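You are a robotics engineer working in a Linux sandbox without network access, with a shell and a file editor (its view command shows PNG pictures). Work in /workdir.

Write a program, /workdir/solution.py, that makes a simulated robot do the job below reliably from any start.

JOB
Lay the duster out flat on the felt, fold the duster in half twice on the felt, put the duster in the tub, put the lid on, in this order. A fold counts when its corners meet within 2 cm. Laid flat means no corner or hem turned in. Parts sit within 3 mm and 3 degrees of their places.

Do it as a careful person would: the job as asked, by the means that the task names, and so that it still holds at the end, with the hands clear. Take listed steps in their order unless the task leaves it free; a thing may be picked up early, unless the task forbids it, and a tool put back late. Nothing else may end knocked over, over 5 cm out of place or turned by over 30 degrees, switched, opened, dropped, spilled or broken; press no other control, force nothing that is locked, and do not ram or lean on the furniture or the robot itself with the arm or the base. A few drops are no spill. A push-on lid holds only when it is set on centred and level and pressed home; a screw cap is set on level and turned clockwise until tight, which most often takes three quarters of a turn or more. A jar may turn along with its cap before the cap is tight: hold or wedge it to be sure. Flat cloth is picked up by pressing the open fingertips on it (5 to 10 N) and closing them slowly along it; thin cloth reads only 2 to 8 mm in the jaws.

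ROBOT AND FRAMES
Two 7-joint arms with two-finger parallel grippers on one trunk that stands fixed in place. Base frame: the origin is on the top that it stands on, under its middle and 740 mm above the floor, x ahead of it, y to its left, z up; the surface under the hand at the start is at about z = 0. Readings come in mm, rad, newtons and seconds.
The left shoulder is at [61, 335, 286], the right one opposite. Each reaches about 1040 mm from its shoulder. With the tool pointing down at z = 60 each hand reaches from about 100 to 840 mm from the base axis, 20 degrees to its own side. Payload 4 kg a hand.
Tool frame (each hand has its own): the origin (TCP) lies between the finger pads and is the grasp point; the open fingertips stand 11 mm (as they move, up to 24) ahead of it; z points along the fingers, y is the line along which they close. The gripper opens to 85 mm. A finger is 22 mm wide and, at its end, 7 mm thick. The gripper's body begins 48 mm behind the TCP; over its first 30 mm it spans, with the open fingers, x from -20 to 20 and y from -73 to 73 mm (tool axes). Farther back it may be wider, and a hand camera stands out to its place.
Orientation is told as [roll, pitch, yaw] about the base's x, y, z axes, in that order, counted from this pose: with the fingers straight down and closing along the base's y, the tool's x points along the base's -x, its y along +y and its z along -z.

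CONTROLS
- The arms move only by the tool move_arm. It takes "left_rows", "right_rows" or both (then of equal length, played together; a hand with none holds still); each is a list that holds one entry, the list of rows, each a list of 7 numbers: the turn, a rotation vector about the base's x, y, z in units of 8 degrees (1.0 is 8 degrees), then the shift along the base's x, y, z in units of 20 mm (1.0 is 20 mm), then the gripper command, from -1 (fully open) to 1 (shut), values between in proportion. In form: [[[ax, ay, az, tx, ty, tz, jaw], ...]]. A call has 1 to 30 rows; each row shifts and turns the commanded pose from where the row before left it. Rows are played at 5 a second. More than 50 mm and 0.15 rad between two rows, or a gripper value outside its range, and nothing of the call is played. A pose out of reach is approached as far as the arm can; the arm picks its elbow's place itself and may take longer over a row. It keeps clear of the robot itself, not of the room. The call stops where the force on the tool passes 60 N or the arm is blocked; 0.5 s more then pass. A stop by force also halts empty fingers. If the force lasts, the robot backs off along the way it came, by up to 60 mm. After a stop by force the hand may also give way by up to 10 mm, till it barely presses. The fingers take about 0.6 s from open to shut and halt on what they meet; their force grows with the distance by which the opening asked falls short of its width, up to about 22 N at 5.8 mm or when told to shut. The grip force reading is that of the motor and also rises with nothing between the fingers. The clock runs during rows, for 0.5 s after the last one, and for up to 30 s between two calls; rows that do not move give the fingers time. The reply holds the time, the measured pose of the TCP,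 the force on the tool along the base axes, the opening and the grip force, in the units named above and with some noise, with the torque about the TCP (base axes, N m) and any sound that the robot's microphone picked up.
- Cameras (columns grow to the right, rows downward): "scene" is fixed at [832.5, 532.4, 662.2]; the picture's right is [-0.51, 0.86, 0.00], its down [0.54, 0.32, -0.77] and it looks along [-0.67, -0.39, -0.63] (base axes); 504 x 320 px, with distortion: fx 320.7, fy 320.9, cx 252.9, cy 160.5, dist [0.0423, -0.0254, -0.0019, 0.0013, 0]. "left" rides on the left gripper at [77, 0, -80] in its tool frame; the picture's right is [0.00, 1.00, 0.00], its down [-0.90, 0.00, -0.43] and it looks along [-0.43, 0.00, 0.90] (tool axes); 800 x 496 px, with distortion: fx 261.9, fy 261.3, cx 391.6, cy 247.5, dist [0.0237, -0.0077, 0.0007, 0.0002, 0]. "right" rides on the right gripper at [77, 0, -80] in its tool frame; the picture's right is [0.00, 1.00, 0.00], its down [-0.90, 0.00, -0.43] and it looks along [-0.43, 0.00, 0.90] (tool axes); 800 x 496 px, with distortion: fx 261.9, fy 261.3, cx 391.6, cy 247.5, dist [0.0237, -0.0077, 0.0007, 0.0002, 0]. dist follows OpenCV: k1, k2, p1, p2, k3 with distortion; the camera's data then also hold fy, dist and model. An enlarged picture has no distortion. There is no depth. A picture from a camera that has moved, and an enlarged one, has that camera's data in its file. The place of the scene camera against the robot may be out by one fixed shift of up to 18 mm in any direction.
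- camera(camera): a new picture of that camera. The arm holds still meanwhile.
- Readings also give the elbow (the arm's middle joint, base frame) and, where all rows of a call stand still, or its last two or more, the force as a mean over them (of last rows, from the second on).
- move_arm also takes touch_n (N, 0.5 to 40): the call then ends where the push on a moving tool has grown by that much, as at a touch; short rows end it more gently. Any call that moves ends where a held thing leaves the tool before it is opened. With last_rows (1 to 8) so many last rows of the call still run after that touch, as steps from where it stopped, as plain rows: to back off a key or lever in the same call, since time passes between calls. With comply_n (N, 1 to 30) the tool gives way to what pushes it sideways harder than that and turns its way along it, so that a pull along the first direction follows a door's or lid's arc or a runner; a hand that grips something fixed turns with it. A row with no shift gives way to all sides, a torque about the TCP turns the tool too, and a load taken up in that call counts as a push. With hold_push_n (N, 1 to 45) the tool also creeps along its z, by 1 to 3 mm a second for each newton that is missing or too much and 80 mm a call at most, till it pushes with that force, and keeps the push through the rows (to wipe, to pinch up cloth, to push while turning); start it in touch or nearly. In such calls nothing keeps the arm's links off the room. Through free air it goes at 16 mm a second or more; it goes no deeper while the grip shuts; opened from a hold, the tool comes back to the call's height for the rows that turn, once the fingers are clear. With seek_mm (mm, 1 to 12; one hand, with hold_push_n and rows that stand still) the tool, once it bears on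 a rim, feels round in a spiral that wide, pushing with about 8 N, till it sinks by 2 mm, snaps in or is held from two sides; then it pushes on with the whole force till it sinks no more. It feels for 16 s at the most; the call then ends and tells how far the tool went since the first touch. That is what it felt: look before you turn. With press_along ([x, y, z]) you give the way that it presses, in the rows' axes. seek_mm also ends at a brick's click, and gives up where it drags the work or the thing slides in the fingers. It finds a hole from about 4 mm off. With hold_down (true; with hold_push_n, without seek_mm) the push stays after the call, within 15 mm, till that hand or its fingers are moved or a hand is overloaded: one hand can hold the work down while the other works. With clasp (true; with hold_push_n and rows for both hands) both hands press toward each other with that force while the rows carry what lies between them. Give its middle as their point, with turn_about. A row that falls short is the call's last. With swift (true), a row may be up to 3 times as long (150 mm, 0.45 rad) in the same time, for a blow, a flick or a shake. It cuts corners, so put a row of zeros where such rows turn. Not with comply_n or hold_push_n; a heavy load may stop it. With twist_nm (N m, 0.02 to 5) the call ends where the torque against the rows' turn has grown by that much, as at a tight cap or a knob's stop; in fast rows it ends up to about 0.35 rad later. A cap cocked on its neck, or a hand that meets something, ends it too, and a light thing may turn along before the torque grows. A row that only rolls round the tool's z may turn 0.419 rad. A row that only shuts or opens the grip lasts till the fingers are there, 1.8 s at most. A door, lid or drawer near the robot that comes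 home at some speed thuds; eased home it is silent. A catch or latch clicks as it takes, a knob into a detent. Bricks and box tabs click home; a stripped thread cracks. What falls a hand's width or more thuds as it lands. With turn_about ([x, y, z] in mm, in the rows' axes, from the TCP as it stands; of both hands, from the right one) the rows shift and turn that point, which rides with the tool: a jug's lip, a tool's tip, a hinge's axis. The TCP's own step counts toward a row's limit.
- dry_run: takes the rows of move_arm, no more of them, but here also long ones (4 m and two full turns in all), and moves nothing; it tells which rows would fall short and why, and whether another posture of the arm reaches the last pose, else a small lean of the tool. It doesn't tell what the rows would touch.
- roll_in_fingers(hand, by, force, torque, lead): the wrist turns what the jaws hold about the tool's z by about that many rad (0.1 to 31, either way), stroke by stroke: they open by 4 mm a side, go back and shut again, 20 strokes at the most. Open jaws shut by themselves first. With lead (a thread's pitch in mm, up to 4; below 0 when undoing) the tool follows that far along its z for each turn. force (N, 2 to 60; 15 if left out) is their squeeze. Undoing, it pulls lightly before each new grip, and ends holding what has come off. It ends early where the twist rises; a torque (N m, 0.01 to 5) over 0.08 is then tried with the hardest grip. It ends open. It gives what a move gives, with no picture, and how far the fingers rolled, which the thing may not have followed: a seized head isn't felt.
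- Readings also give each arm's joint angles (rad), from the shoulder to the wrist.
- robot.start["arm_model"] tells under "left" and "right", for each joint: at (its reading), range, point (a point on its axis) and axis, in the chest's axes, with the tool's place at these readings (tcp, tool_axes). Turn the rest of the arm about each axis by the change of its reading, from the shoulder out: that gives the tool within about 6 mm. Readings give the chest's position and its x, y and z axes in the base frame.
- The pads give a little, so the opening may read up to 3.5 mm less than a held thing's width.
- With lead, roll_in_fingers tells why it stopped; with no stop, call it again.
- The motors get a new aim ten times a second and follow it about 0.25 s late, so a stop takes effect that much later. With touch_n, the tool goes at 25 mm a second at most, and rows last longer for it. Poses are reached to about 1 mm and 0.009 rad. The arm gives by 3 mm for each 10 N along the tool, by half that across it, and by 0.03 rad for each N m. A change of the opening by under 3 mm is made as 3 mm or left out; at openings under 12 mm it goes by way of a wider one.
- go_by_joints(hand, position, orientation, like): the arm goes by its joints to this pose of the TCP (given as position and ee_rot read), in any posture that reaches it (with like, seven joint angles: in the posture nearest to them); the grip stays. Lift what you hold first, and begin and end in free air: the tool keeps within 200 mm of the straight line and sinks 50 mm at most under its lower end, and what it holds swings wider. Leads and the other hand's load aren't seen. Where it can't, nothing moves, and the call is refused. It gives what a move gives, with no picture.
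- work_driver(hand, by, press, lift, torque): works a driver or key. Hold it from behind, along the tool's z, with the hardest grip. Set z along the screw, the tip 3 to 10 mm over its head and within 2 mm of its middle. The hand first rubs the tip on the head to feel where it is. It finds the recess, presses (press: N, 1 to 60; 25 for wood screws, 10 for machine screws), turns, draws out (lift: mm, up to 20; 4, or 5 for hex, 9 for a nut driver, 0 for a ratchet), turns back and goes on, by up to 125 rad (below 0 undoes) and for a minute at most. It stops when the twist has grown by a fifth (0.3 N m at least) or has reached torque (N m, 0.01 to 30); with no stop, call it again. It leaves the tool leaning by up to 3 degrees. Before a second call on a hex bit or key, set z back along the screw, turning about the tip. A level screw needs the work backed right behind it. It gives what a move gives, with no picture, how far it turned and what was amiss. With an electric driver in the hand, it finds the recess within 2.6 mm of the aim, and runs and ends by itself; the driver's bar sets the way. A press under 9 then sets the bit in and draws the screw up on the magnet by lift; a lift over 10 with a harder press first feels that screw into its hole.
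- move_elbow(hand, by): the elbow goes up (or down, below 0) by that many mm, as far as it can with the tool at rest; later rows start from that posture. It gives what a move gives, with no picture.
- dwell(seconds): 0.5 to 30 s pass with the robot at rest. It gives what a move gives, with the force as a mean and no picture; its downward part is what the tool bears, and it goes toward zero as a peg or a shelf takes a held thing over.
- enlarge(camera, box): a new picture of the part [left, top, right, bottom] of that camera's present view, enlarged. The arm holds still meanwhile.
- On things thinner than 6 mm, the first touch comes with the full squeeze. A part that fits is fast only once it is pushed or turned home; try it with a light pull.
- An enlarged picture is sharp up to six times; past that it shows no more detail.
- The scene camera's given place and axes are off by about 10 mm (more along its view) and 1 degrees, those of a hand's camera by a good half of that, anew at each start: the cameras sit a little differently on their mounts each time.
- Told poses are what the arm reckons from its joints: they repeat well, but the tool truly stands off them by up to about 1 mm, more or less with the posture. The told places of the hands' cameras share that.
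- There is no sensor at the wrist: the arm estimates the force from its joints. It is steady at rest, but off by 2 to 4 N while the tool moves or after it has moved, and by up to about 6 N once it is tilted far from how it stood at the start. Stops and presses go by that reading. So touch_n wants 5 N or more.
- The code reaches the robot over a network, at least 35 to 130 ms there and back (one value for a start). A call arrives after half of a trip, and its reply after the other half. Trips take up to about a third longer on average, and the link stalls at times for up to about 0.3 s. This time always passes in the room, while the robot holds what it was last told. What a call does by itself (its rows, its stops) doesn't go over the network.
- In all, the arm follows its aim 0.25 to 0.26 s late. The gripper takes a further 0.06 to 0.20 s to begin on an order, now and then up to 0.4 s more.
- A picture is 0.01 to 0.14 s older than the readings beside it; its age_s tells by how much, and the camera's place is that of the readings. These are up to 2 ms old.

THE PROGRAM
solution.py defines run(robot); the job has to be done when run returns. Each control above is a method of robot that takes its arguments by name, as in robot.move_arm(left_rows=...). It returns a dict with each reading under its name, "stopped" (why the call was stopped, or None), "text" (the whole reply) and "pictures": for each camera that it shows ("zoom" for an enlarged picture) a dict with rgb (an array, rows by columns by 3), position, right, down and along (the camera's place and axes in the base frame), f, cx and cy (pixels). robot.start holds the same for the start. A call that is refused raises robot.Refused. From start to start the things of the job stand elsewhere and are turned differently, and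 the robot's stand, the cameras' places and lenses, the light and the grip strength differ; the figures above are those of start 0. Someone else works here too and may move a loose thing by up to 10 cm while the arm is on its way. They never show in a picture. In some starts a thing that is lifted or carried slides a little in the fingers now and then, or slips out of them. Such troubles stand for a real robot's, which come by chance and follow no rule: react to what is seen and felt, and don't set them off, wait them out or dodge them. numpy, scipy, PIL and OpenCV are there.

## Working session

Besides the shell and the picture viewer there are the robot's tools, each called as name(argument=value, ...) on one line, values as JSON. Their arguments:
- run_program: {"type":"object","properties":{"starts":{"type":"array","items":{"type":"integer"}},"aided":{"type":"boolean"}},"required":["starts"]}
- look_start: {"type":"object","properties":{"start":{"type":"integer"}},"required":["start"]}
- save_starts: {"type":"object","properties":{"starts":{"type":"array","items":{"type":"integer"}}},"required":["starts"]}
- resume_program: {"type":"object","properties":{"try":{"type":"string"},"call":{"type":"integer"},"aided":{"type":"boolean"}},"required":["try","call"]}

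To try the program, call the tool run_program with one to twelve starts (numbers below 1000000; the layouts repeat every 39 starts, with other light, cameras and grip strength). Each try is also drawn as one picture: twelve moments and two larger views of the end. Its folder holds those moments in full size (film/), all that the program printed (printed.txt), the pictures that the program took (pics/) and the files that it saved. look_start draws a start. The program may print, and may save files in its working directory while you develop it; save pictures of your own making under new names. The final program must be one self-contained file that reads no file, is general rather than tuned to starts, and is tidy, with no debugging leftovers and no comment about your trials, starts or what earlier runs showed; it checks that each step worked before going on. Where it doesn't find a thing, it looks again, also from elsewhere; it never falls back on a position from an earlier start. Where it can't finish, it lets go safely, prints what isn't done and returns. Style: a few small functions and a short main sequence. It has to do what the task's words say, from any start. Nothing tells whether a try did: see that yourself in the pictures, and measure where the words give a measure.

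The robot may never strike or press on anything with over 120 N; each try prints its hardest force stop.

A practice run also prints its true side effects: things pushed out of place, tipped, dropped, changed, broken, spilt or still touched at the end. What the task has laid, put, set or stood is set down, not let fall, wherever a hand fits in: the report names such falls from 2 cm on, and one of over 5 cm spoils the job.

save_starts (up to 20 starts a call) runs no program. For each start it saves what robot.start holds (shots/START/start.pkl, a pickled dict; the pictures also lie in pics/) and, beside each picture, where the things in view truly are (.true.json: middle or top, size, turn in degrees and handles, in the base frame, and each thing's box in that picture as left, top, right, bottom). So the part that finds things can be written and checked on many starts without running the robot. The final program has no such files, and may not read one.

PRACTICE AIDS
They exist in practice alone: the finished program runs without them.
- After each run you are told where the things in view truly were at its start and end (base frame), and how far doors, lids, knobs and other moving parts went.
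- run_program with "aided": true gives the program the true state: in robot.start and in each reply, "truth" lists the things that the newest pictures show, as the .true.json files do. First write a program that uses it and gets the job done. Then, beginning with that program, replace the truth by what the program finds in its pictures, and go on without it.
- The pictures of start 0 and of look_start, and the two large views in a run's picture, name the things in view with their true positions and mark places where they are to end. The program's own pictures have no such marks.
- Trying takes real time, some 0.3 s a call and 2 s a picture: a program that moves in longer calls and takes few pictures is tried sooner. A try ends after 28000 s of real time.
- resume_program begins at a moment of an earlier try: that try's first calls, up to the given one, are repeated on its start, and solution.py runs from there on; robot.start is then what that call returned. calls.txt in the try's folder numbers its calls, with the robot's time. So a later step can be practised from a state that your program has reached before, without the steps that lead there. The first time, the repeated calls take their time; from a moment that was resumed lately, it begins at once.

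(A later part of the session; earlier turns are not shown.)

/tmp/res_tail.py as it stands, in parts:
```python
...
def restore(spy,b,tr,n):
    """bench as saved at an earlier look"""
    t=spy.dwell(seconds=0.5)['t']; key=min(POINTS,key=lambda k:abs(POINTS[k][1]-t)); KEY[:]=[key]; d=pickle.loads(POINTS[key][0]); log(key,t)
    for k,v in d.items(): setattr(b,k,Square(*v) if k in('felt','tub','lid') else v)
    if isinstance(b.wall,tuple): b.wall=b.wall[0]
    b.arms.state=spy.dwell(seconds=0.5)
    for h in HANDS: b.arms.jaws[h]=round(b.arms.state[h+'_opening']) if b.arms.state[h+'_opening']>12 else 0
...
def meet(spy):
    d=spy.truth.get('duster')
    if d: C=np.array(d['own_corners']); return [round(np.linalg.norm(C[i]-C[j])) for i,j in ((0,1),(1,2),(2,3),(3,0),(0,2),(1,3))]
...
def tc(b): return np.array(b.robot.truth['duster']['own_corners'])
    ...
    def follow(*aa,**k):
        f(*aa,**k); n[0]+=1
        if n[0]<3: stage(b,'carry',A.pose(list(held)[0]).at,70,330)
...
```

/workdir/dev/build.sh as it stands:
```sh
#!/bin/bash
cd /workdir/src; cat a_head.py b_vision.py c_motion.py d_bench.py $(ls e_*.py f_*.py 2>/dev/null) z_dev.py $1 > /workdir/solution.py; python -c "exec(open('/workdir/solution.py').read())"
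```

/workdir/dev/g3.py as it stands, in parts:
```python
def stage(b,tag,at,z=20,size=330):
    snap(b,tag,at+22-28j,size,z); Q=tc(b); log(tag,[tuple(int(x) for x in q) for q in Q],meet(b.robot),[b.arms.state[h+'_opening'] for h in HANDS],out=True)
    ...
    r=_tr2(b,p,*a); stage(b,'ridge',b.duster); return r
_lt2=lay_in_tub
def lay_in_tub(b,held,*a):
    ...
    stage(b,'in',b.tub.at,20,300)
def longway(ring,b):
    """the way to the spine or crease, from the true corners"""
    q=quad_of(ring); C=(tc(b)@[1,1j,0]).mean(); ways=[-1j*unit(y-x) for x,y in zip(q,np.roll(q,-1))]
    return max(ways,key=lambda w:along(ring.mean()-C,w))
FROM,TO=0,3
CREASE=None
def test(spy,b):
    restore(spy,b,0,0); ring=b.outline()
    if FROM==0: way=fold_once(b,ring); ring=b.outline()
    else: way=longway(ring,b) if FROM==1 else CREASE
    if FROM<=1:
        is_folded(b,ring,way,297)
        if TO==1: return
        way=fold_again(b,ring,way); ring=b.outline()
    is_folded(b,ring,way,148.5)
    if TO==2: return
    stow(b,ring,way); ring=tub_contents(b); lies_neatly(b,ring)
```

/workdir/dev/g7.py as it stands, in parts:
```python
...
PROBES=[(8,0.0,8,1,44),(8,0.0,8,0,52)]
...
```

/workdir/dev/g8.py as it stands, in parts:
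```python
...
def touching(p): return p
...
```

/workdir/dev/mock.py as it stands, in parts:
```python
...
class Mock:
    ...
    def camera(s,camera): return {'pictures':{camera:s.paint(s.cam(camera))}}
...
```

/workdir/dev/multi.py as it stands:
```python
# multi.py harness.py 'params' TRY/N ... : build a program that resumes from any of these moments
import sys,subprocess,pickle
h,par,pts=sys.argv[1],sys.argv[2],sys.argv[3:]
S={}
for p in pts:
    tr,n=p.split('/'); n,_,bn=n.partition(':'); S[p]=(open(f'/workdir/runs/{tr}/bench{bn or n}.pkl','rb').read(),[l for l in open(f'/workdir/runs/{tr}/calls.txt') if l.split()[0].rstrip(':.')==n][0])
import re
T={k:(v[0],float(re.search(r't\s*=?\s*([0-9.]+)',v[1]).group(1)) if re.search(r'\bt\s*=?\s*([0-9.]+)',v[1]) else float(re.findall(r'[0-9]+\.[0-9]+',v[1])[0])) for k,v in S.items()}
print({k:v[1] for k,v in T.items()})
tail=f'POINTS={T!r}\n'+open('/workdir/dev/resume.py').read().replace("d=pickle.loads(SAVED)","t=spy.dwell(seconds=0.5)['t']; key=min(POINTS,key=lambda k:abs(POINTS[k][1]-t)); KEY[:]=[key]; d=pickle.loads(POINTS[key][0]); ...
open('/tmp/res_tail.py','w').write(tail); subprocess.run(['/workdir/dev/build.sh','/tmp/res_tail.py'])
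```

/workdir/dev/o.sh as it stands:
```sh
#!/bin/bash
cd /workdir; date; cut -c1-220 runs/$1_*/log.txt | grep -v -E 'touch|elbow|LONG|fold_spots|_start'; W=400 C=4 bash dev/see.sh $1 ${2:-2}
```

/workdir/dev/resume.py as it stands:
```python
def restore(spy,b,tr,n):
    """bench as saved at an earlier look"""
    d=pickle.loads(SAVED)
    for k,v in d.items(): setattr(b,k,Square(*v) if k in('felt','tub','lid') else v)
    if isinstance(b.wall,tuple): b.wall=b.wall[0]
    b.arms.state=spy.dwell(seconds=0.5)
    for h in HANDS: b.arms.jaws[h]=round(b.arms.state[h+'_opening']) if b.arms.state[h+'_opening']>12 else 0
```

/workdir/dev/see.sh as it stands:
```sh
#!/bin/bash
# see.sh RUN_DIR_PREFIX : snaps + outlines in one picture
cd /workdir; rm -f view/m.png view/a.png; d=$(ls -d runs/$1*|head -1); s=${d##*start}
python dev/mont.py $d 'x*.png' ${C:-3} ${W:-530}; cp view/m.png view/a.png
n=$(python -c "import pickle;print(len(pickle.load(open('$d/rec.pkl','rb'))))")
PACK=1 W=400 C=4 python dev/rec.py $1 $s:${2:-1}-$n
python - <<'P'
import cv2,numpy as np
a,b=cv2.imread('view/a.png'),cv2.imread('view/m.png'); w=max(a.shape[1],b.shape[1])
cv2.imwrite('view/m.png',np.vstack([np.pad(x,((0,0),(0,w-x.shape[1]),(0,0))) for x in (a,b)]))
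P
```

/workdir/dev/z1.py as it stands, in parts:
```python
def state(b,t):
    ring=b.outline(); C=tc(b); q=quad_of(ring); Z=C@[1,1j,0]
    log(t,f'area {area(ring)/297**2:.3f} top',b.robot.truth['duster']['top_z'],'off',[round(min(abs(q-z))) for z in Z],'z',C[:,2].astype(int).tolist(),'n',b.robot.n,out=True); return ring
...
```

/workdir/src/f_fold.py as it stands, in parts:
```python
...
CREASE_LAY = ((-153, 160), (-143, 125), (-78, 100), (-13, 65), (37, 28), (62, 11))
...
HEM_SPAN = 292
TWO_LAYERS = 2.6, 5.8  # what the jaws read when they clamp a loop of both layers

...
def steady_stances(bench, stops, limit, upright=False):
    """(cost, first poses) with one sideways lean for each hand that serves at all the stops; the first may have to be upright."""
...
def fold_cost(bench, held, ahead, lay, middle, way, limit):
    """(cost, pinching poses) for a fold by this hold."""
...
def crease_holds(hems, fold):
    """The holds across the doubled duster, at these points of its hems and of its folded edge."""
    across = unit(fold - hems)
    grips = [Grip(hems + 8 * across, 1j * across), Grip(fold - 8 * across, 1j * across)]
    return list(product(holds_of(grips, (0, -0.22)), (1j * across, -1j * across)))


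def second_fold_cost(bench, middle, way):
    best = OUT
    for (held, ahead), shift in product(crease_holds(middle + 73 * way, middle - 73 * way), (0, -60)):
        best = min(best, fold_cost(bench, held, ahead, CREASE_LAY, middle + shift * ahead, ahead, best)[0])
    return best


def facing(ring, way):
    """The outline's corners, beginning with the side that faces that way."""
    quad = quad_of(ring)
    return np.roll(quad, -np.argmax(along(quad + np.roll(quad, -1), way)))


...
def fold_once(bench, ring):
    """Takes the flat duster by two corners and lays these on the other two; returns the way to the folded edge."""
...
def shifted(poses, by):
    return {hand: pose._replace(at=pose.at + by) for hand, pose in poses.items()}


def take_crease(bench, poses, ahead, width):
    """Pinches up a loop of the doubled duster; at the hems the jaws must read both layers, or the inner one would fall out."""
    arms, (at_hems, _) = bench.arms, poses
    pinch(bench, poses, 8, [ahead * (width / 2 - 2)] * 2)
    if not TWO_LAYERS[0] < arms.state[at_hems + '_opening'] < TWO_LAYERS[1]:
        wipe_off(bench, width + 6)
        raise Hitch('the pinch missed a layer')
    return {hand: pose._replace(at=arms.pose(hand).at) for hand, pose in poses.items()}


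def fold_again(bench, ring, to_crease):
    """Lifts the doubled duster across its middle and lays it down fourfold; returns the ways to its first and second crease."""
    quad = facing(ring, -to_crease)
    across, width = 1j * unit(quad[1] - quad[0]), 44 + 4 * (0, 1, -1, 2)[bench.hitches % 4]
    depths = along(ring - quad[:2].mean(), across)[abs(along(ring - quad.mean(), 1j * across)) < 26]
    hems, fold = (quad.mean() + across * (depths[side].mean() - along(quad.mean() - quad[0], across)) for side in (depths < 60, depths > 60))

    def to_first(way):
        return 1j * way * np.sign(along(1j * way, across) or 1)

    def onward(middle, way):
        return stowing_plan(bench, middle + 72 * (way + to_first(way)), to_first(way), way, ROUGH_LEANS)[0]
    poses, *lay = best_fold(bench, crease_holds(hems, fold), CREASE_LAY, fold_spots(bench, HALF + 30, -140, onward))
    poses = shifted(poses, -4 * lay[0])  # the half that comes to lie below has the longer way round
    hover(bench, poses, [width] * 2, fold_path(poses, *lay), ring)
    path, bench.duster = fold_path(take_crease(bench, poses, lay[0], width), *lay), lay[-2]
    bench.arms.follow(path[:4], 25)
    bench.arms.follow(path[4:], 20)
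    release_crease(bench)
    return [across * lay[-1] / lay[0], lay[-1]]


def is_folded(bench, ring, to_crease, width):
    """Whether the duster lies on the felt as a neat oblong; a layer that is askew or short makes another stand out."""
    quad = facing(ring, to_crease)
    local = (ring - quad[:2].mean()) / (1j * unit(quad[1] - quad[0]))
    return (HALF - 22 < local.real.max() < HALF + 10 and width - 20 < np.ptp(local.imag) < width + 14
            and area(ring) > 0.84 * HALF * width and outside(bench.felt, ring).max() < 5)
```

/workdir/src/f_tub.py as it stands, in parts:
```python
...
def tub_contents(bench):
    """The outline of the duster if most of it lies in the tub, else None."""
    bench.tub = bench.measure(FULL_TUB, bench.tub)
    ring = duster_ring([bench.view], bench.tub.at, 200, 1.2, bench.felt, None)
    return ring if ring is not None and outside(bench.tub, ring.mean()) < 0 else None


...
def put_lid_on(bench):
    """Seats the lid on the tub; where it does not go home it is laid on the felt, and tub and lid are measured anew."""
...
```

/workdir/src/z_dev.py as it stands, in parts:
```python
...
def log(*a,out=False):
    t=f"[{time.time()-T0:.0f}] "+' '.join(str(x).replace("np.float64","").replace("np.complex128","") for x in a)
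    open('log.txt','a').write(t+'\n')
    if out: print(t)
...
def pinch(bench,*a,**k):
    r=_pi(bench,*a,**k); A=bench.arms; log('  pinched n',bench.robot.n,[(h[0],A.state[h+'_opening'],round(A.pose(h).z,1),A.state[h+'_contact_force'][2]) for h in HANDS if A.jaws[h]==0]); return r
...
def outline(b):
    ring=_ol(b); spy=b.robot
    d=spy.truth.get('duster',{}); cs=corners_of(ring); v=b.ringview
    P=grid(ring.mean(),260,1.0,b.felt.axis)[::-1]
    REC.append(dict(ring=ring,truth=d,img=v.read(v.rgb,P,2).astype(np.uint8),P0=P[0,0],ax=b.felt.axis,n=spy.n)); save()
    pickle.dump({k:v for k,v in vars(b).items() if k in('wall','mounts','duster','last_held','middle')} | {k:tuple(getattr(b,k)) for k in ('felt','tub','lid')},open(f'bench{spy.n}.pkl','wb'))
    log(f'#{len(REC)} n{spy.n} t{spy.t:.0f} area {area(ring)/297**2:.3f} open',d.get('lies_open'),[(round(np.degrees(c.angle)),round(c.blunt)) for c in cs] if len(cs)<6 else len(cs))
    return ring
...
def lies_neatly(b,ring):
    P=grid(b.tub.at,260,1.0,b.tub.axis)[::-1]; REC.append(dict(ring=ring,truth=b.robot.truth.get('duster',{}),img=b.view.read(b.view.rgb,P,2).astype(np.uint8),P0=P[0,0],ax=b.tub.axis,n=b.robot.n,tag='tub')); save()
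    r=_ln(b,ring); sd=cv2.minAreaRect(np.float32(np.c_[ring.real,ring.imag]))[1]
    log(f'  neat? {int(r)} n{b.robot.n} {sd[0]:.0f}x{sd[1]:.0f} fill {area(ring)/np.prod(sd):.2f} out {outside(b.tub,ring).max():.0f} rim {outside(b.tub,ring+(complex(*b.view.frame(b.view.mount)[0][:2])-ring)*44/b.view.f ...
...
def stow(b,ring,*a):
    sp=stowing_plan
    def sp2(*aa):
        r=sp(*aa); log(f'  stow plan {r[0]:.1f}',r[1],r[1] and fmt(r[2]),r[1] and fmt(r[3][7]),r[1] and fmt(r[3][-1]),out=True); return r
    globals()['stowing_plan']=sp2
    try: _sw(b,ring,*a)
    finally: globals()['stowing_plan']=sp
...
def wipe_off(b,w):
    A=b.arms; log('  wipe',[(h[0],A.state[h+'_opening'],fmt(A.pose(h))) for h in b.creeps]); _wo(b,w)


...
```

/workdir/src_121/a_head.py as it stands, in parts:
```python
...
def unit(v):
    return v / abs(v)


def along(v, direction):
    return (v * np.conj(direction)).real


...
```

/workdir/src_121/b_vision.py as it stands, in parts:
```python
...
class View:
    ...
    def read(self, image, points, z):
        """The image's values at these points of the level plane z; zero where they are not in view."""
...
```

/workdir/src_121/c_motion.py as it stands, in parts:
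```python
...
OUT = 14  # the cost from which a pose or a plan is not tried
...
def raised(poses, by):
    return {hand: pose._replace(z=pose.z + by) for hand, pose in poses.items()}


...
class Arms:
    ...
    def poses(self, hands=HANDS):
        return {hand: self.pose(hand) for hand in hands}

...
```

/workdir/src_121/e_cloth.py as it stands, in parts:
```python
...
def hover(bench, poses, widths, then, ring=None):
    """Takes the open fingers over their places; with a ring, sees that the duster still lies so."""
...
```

View /workdir/view/m.png

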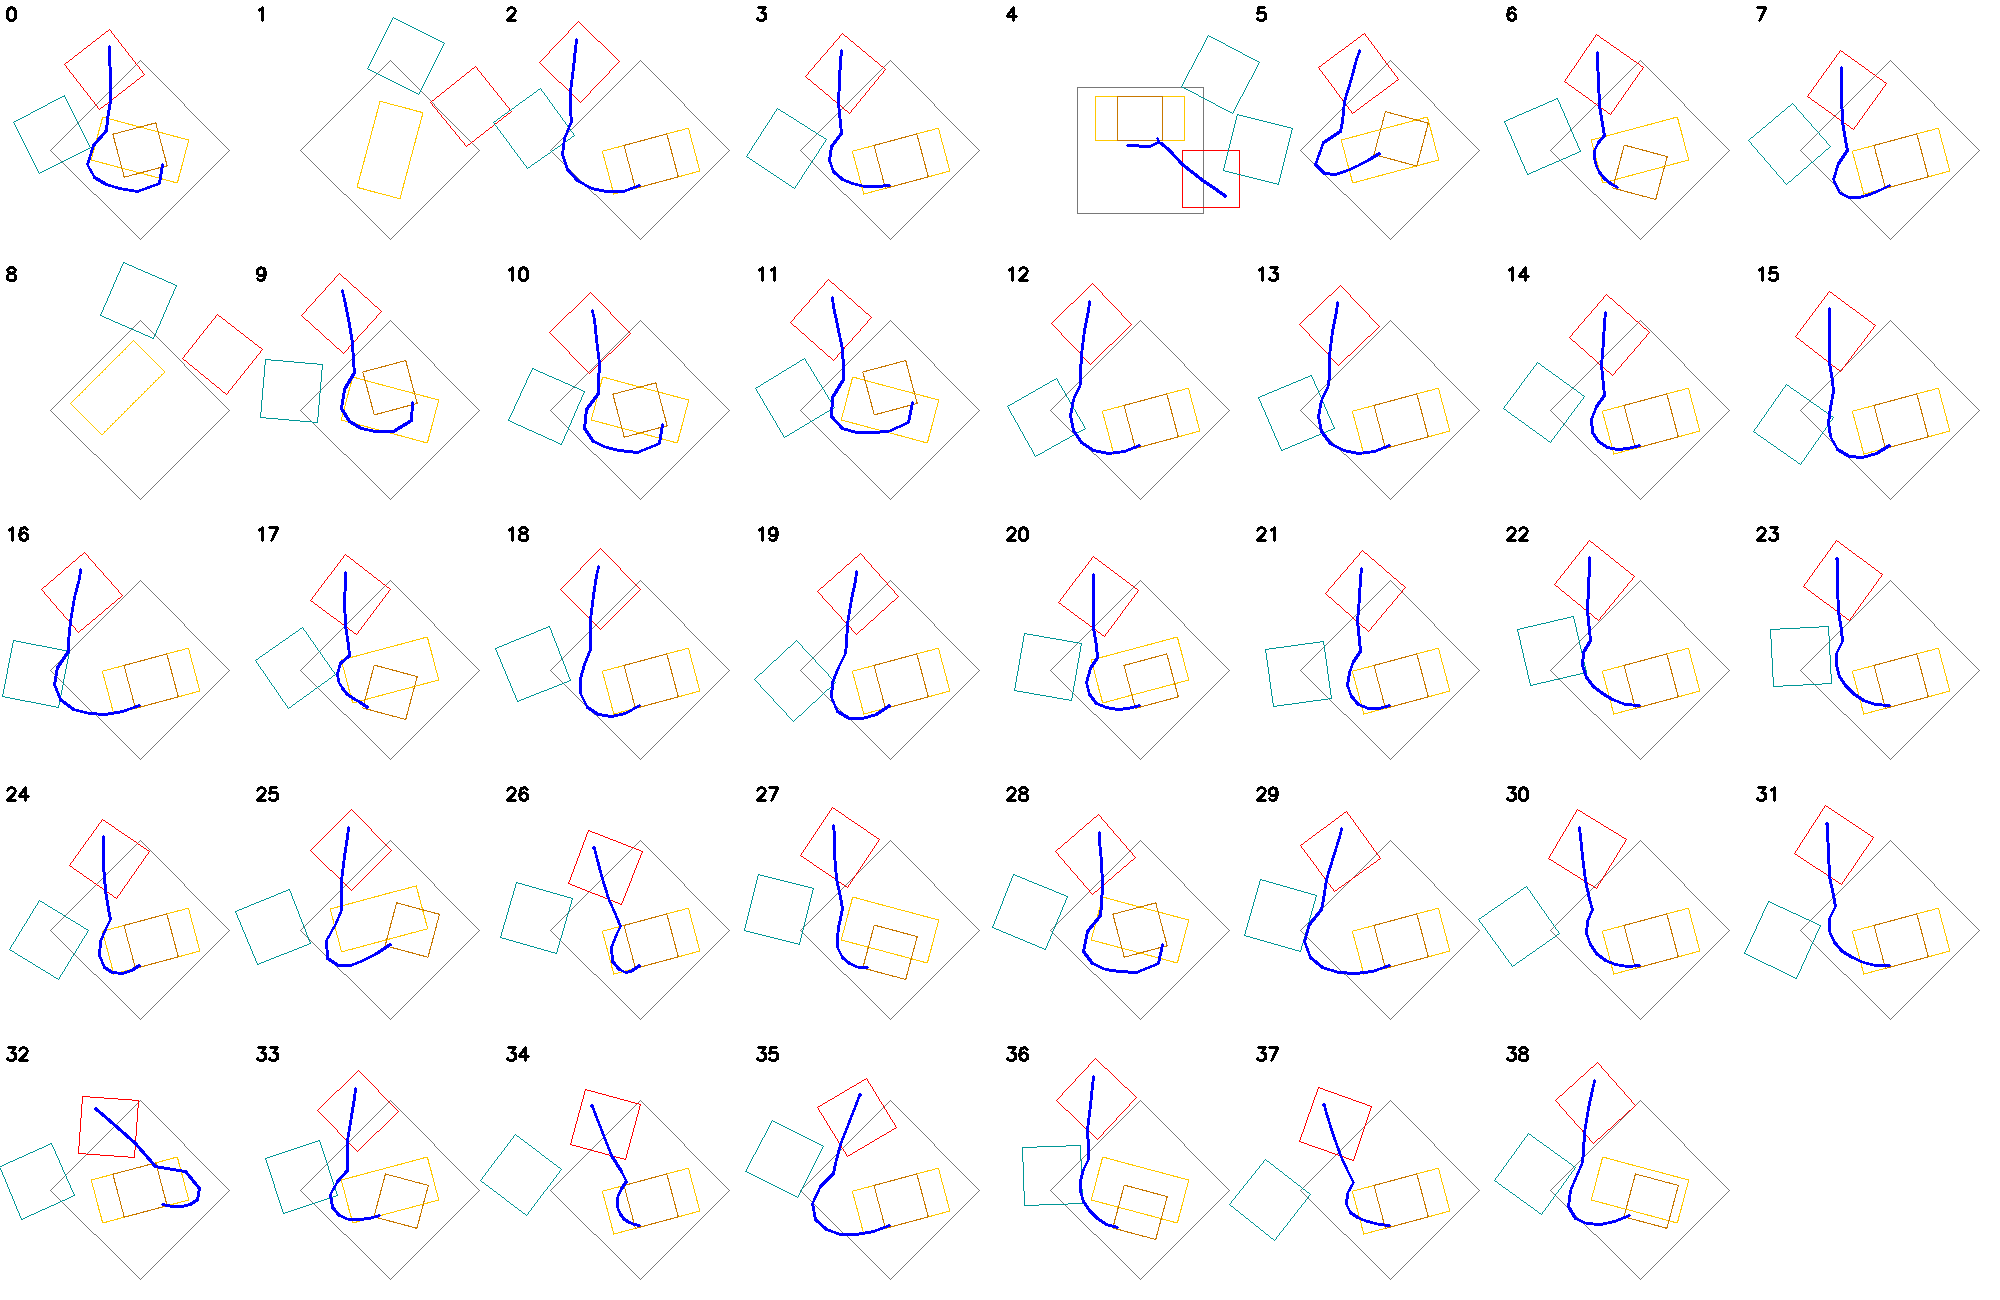

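```bash
cd /workdir; python - <<'E'
p='src/f_fold.py'; s=open(p).read()
s=s.replace('''        best = min(best, fold_cost(bench, held, ahead, CREASE_LAY, middle + shift * ahead, ahead, best)[0])
    return best
''','''        best = min(best, fold_cost(bench, held, ahead, CREASE_LAY, middle + shift * ahead, ahead, best)[0])
    return best + 1.2 * (1 + along(way, unit(bench.tub.at - middle)))
''').replace('''def second_fold_cost(bench, middle, way):
''','''def second_fold_cost(bench, middle, way):
    """How hard the doubled duster is to fold again from there, and then to turn its creases toward the tub."""
''')
open(p,'w').write(s)
s=open('dev/g3.py').read()
a=s.index('_lt2=lay_in_tub'); b=s.index('def longway')
s=s[:a]+s[b:]
a=s.index('def test(')
s=s[:a]+'''def test(spy,b):
    restore(spy,b,0,0); ring=b.outline()
    if FROM==0: way=fold_once(b,ring); ring=b.outline()
    else: way=longway(ring,b) if FROM==1 else CREASE
    if FROM<=1:
        is_folded(b,ring,way,297)
        if TO==1: return
        way=fold_again(b,ring,way); ring=b.outline()
    is_folded(b,ring,way[1],148.5)
    if TO==2: return
    stow(b,ring,*way); stage(b,'in',b.tub.at,20,300); ring=tub_contents(b); lies_neatly(b,ring)
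    if TO==4: put_lid_on(b)
'''
open('dev/g3.py','w').write(s)
E
python dev/multi.py g3.py 'FROM,TO=1,4' 109_start61/154:25
```

```text
{'109_start61/154:25': 290.9}
```

resume_program(try="109_start61", call=154, aided=true)

```text
start 61: the program ran to its end; ended at 320 s after 16 calls; force stops 0; side effects: none; picture: runs/129_start61/film.png
truly, at the start (base frame, mm): duster middle [190.0, 95.0, 16.0], its own corners [[292.0, 111.0, 1.0], [260.0, 24.0, 6.0], [116.0, 127.0, 1.0], [179.0, 187.0, 1.0]], 27% lying open; felt top [474.0, 276.0, 0.0], turned 45.0 degrees; duster tub top [773.0, 429.0, 4.0], turned 51.0 degrees; tub middle [773.0, 429.0, 25.0], turned 51.0 degrees; tub lid middle [538.0, 570.0, 17.0], turned -167.0 degrees
truly, at the end (base frame, mm): duster middle [444.0, 290.0, 2.0], its own corners [[335.0, 413.0, 2.0], [418.0, 130.0, 1.0], [419.0, 132.0, 5.0], [343.0, 412.0, 4.0]], 50% lying open; felt top [474.0, 276.0, 0.0], turned 45.0 degrees; duster tub top [773.0, 429.0, 4.0], turned 51.0 degrees; tub middle [773.0, 429.0, 25.0], turned 51.0 degrees; tub lid middle [538.0, 570.0, 17.0], turned -167.0 degrees
[4]   folded? 297 1 n5 len 152 wid 304 way 14 [295, 5, 291, 10, 292, 293] [(-151, -67), (-148, -65), (143, -68), (144, -78)]
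[42] free [(335, 413, 2), (418, 130, 1), (419, 132, 5), (343, 412, 4)] [295, 5, 290, 8, 293, 292] [50.4, 50.4]
[42] EXC Hitch('the pinch missed a layer') [('test', 1754), ('fold_again', 1291), ('take_crease', 1740), ('take_crease', 1697), ('take_crease', 1272)]
[42] end t 319.6 calls 16 [(0.49)]
```

```bash
cd /workdir; rm view/m.png; bash dev/o.sh 129
```

```text
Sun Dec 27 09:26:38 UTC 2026
[4] #1 n5 t295 area 0.494 open 0.51 [(92, 5), (92, 1), (88, 4), (88, 2)]
[4]   folded? 297 1 n5 len 152 wid 304 way 14 [295, 5, 291, 10, 292, 293] [(-151, -67), (-148, -65), (143, -68), (144, -78)]
[8]   best_fold r(383,280,0 y14 l0) l(501,310,0 y-166 l13) -> r(325,321,11 y15 l0) l(443,352,11 y-165 l13) 0s
[30]   pinched n 12 [('l', 6.0, (4.1), 7.7), ('r', 2.4, (1.7), 8.2)]
[30]   wipe [('r', 2.4, '(382,295,2 y15 l0)'), ('l', 6.0, '(498,323,4 y-166 l12)')]
[42] free [(335, 413, 2), (418, 130, 1), (419, 132, 5), (343, 412, 4)] [295, 5, 290, 8, 293, 292] [50.4, 50.4]
[42] hitch: the pinch missed a layer ['fold_again', 'take_crease', 'take_crease', 'take_crease'] 16
[42] EXC Hitch('the pinch missed a layer') [('test', 1754), ('fold_again', 1291), ('take_crease', 1740), ('take_crease', 1697), ('take_crease', 1272)]
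[42] end t 319.6 calls 16 [(0.49)]Traceback (most recent call last):
  File "/workdir/dev/rec.py", line 18, in <module>
    cv2.imwrite('/workdir/view/m.png',np.vstack([np.hstack(ims[i:i+cols]) for i in range(0,len(ims),cols)]))
                                      ~~~~~~~~~^^^^^^^^^^^^^^^^^^^^^^^^^^^^^^^^^^^^^^^^^^^^^^^^^^^^^^^^^^^^
    return _nx.concatenate(arrs, 0, dtype=dtype, casting=casting)
           ~~~~~~~~~~~~~~~^^^^^^^^^^^^^^^^^^^^^^^^^^^^^^^^^^^^^^^
ValueError: need at least one array to concatenate
```

View /workdir/view/m.png

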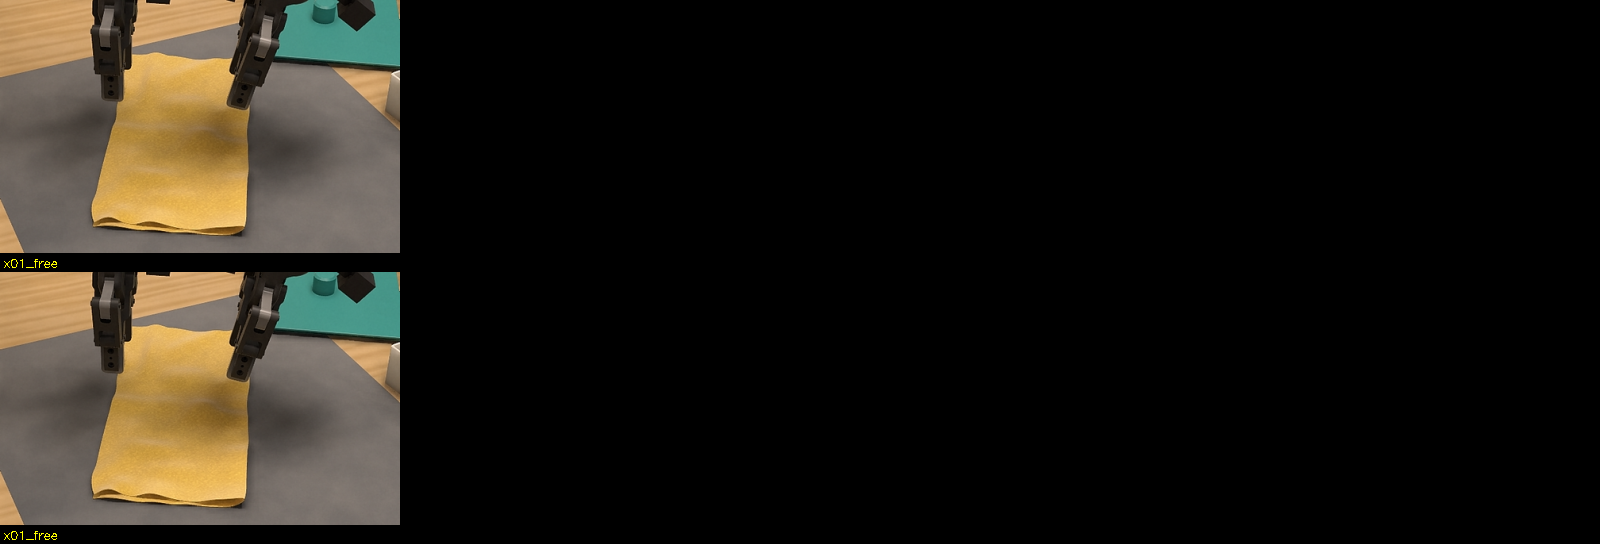

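```bash
cd /workdir; cat > dev/g10.py <<'E'
def test(spy,b):
    restore(spy,b,0,0); A=b.arms; ring=b.outline(); C=(tc(b)@[1,1j,0]).mean(); to_crease=unit(ring.mean()-C)
    for i,(W,F,HE,CR,sg) in enumerate(PROBES):
        if i%3==0 and i: ring=b.outline()
        quad = facing(ring, -to_crease); across=1j*unit(quad[1]-quad[0])
        depths = along(ring - quad[:2].mean(), across)[abs(along(ring - quad.mean(), 1j * across)) < 26]
        hems, fold = (quad.mean() + across * (depths[side].mean() - along(quad.mean() - quad[0], across)) for side in (depths < 60, depths > 60))
        ahead=1j*across*sg
        c,P=min((steady_stances(b,[h],OUT,True) for h,a in crease_holds(hems+(HE-8)*across,fold)),key=cost_of); P=shifted(touching(P),ahead*((i*7)%13-6)); H,S=P
        def al():
            b.robot.camera(camera='scene'); return along(tc(b)@[1,1j,0],ahead)
        hover(b,P,[W]*2,()); q0=al()
        pinch(b,P,F,[CR*ahead*(W/2-2)]*2); r=A.state[H+'_opening'],A.state[S+'_opening']; q1=al(); down=A.poses()
        A.follow([raised(down,24)],8); q2=al(); r2=A.state[H+'_opening']
        A.follow([raised(down,1)],8); wipe_off(b,W+6); q3=al()
        def ln(q): return round(abs(q[0]-q[1])),round(abs(q[2]-q[3]))
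        L=np.array([ln(q) for q in(q0,q1,q2,q3)])
        log(f'W{W} F{F} E{HE} C{CR} s{sg} read',r,r2,'bottom,top: pinch',L[0]-L[1],'lift',L[1]-L[2],'after',L[3],meet(b.robot)[1::2][:2],out=True)
E
python dev/multi.py g10.py 'PROBES=[(44,8,8,1,1),(44,8,8,1,-1),(50,8,8,1,1),(50,8,8,1,-1),(44,12,8,1,1),(44,12,8,1,-1),(44,8,3,1,1),(44,8,3,1,-1),(50,12,12,1,1),(50,12,12,1,-1),(44,6,8,1,1),(56,8,5,1,-1)]' 109_start61/154:25
```

```text
{'109_start61/154:25': 290.9}
```

resume_program(try="109_start61", call=154, aided=true)

```text
start 61: the program ran to its end; ended at 567 s after 170 calls; force stops 0; side effects: none; picture: runs/130_start61/film.png
truly, at the start (base frame, mm): duster middle [190.0, 95.0, 16.0], its own corners [[292.0, 111.0, 1.0], [260.0, 24.0, 6.0], [116.0, 127.0, 1.0], [179.0, 187.0, 1.0]], 27% lying open; felt top [474.0, 276.0, 0.0], turned 45.0 degrees; duster tub top [773.0, 429.0, 4.0], turned 51.0 degrees; tub middle [773.0, 429.0, 25.0], turned 51.0 degrees; tub lid middle [538.0, 570.0, 17.0], turned -167.0 degrees
truly, at the end (base frame, mm): duster middle [466.0, 271.0, 4.0], its own corners [[353.0, 377.0, 2.0], [476.0, 109.0, 8.0], [448.0, 126.0, 2.0], [356.0, 372.0, 4.0]], 47% lying open; felt top [474.0, 276.0, 0.0], turned 45.0 degrees; duster tub top [773.0, 429.0, 4.0], turned 51.0 degrees; tub middle [773.0, 429.0, 25.0], turned 51.0 degrees; tub lid middle [538.0, 570.0, 17.0], turned -167.0 degrees
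[44] W44 F8 E8 C1 s1 read (2.4, 2.8) 2.4 bottom,top: pinch [33 36] lift [-4 -3] after [292 286] [4, 8]
[85] W44 F8 E8 C1 s-1 read (2.8, 2.8) 2.8 bottom,top: pinch [34 44] lift [9 7] after [291 280] [5, 9]
[116] W50 F8 E8 C1 s1 read (9.2, 8.8) 9.2 bottom,top: pinch [33 39] lift [ 3 10] after [292 276] [17, 7]
[158] W50 F8 E8 C1 s-1 read (9.6, 8.4) 9.6 bottom,top: pinch [30 28] lift [-2 -1] after [297 280] [14, 7]
[189] W44 F12 E8 C1 s1 read (2.4, 2.8) 2.0 bottom,top: pinch [34 35] lift [-5 -3] after [295 287] [9, 7]
[224] W44 F12 E8 C1 s-1 read (1.6, 2.8) 1.6 bottom,top: pinch [31 33] lift [-4 -6] after [285 267] [21, 7]
[274] W44 F8 E3 C1 s1 read (8.8, 2.8) 8.4 bottom,top: pinch [28 34] lift [2 6] after [294 269] [30, 7]
[324] W44 F8 E3 C1 s-1 read (2.8, 2.8) 2.4 bottom,top: pinch [15 18] lift [-2  9] after [293 260] [29, 9]
[368] W50 F12 E12 C1 s1 read (3.6, 2.4) 3.2 bottom,top: pinch [41 43] lift [-3 -3] after [291 256] [32, 11]
[417] W50 F12 E12 C1 s-1 read (9.2, 3.2) 8.8 bottom,top: pinch [36 36] lift [-1 -3] after [294 259] [33, 9]
[455] W44 F6 E8 C1 s1 read (3.2, 3.2) 3.2 bottom,top: pinch [37 38] lift [1 0] after [296 265] [29, 8]
[497] W56 F8 E5 C1 s-1 read (6.8, 3.2) 6.4 bottom,top: pinch [41 38] lift [-2 -1] after [294 263] [33, 6]
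[497] end t 566.4 calls 170 [(0.49), (0.49), (0.45), (0.47)]
```

```bash
cd /workdir; python - <<'E'
p='src/f_fold.py'; s=open(p).read()
s=s.replace('''    poses = shifted(poses, -4 * lay[0])  # the half that comes to lie below has the longer way round
''','''    poses = shifted(poses, -shift * lay[0])
''').replace("across, width = 1j * unit(quad[1] - quad[0]), 44 + 4 * (0, 1, -1, 2)[bench.hitches % 4]","across, (width, shift) = 1j * unit(quad[1] - quad[0]), CREASE_PINCHES[bench.hitches % len(CREASE_PINCHES)]")
s=s.replace("TWO_LAYERS = 2.6","CREASE_PINCHES = ((44, 0), (42, 2), (46, 1), (44, 4), (40, 0))  # (opening, shift from the middle)s for one try after another\nTWO_LAYERS = 2.6")
s=s.replace("    if not TWO_LAYERS[0] < arms.state[at_hems + '_opening'] < TWO_LAYERS[1]:","    if not TWO_LAYERS[0] - 0.4 * (bench.hitches > 1) < arms.state[at_hems + '_opening'] < TWO_LAYERS[1]:")
open(p,'w').write(s)
E
cat >> src/z_dev.py <<'E'
LIMIT=1000
E
bash dev/build.sh; N=8 timeout 500 python dev/mock.py 5 2>&1 | tail; cp -r src src_131
```

```text
== start 5
[29] HITCH 89 a corner does not lie open where it should
[30] HITCH 107 there is no way to lay the duster from this hold
[35] HITCH 142 there is no way to lay the duster from this hold
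[35] EXC SystemError('enough') [('run', 1551), ('fold_and_stow', 1425), ('flatten', 1077), ('has_time', 483), ('g', 1574), ('dwell', 33)]
[35] end t 240.0 calls 147 [(0.19), (0.4), (0.98), (1.0), (0.99), (0.25), (0.24), (0.25)]
```

```bash
cd /workdir; python dev/multi.py g3.py 'FROM,TO=2,4; CREASE=list(np.exp(1j*np.radians([15,105])))' 121_start61/178:24
```

```text
{'121_start61/178:24': 332.2}
```

resume_program(try="121_start61", call=178, aided=true)

```text
start 61: the program ran to its end; ended at 403 s after 49 calls; force stops 0; side effects: none; picture: runs/131_start61/film.png
truly, at the start (base frame, mm): duster middle [190.0, 95.0, 16.0], its own corners [[292.0, 111.0, 1.0], [260.0, 24.0, 6.0], [116.0, 127.0, 1.0], [179.0, 187.0, 1.0]], 27% lying open; felt top [474.0, 276.0, 0.0], turned 45.0 degrees; duster tub top [773.0, 429.0, 4.0], turned 51.0 degrees; tub middle [773.0, 429.0, 25.0], turned 51.0 degrees; tub lid middle [538.0, 570.0, 17.0], turned -167.0 degrees
truly, at the end (base frame, mm): felt top [474.0, 276.0, 0.0], turned 45.0 degrees; tub middle [773.0, 429.0, 25.0], turned 51.0 degrees; tub lid middle [774.0, 429.0, 60.0], turned -129.0 degrees
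[4]   folded? 148 1 n5 len 151 wid 151 way 105 [5, 5, 19, 11, 9, 16] [(74, -70), (75, -68), (76, -52), (77, -63)]
[8]   stow plan 2.6 left (452,351,0 y-210 l2) (578,375,30 y-264 l16) (850,429,14 y-264 l23)
[84] in [(676, 454, 12), (673, 450, 12), (676, 451, 16), (681, 460, 7)] [5, 5, 14, 9, 5, 14] [23.6, 18.0]
[88]   neat? 1 n25 153x151 fill 0.95 out 5 rim -11.8 [5, 5, 14, 9, 5, 14]
[117] end t 402.8 calls 49 [(0.25), (0.25)]
```

```bash
cd /workdir; rm -f view/m.png; bash dev/o.sh 131
```

```text
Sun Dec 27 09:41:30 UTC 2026
[4] #1 n5 t336 area 0.251 open 0.26 [(86, 4), (88, 3), (91, 2), (91, 0)]
[4]   folded? 148 1 n5 len 151 wid 151 way 105 [5, 5, 19, 11, 9, 16] [(74, -70), (75, -68), (76, -52), (77, -63)]
[8]   stow plan 2.6 left (452,351,0 y-210 l2) (578,375,30 y-264 l16) (850,429,14 y-264 l23)
[24]   pinched n 14 [('l', 2.8, (1.8), 9.7)]
[84] in [(676, 454, 12), (673, 450, 12), (676, 451, 16), (681, 460, 7)] [5, 5, 14, 9, 5, 14] [23.6, 18.0]
[88]   neat? 1 n25 153x151 fill 0.95 out 5 rim -11.8 [5, 5, 14, 9, 5, 14]
[91]   sized_up (537.7,570.4 13.0 192.0) top 9.6 0s
[95]   lid_plan left(539,570,13 y-210 l7) turn 0.67 1s
[98]   locate lid 10 (538.0,570.7 13.0 192.0) off 0.4 0s
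[101]   locate lid 10 (537.7,570.5 13.0 192.2) off 0.1 0s
[109]   locate lid 79 (774.2,429.6 48.5 190.3) off 0.8 0s
[109]   sized_up (773.5,429.6 48.5 192.0) top 78.2 0s
[111]   lower_lid True (775,429,56 y-169 l7) F[-3.6, 1.3, 9.4] n43 7s
[117]   sized_up (773.8,428.7 51.3 192.0) top 52.0 0s
[117] end t 402.8 calls 49 [(0.25), (0.25)]
```

View /workdir/runs/131_start61/film.png

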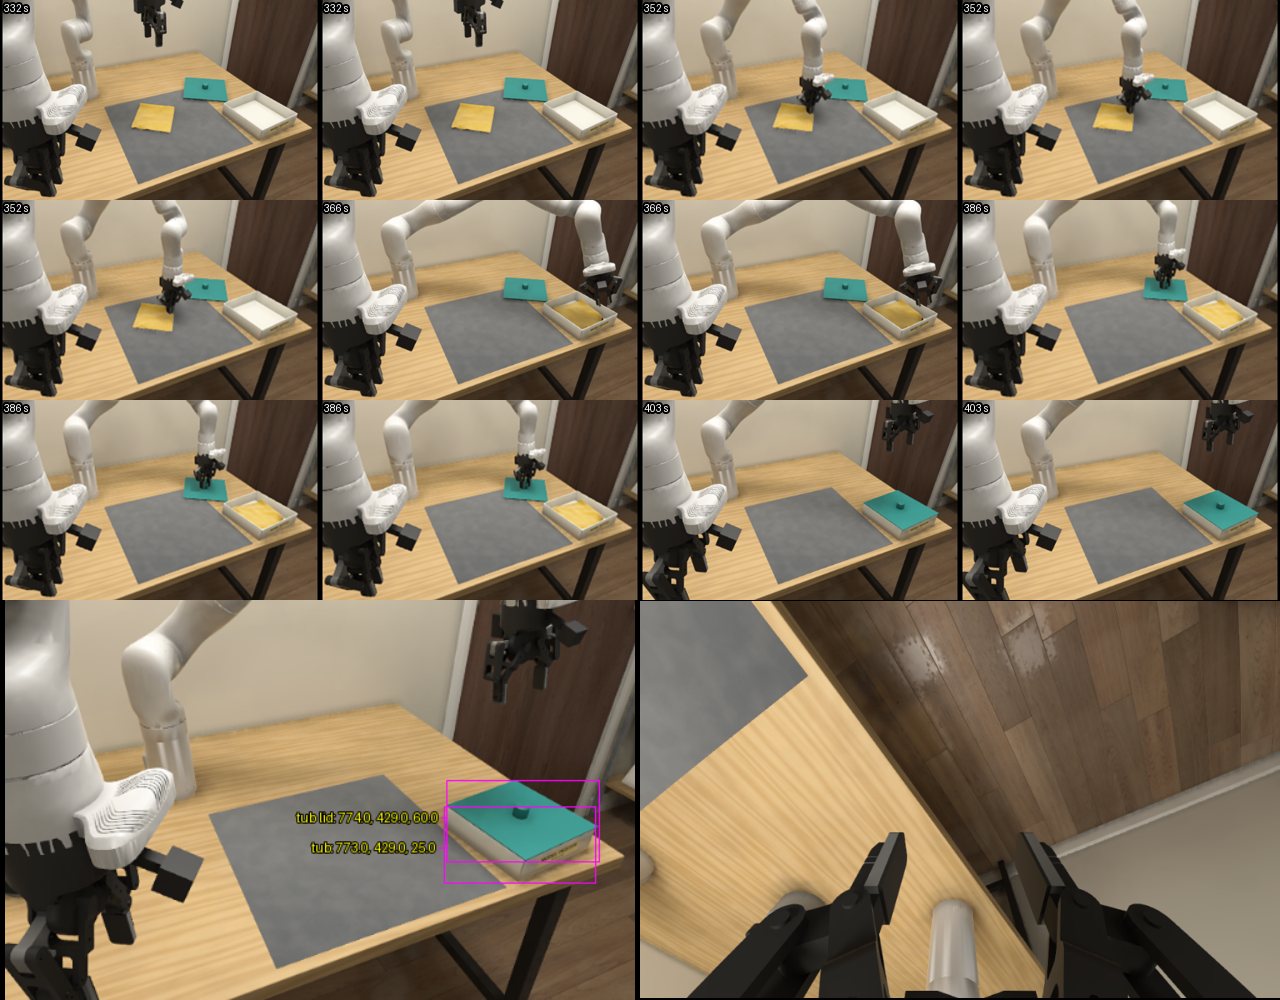

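```bash
cd /workdir; bash dev/build.sh
```

```text
(no output)
```

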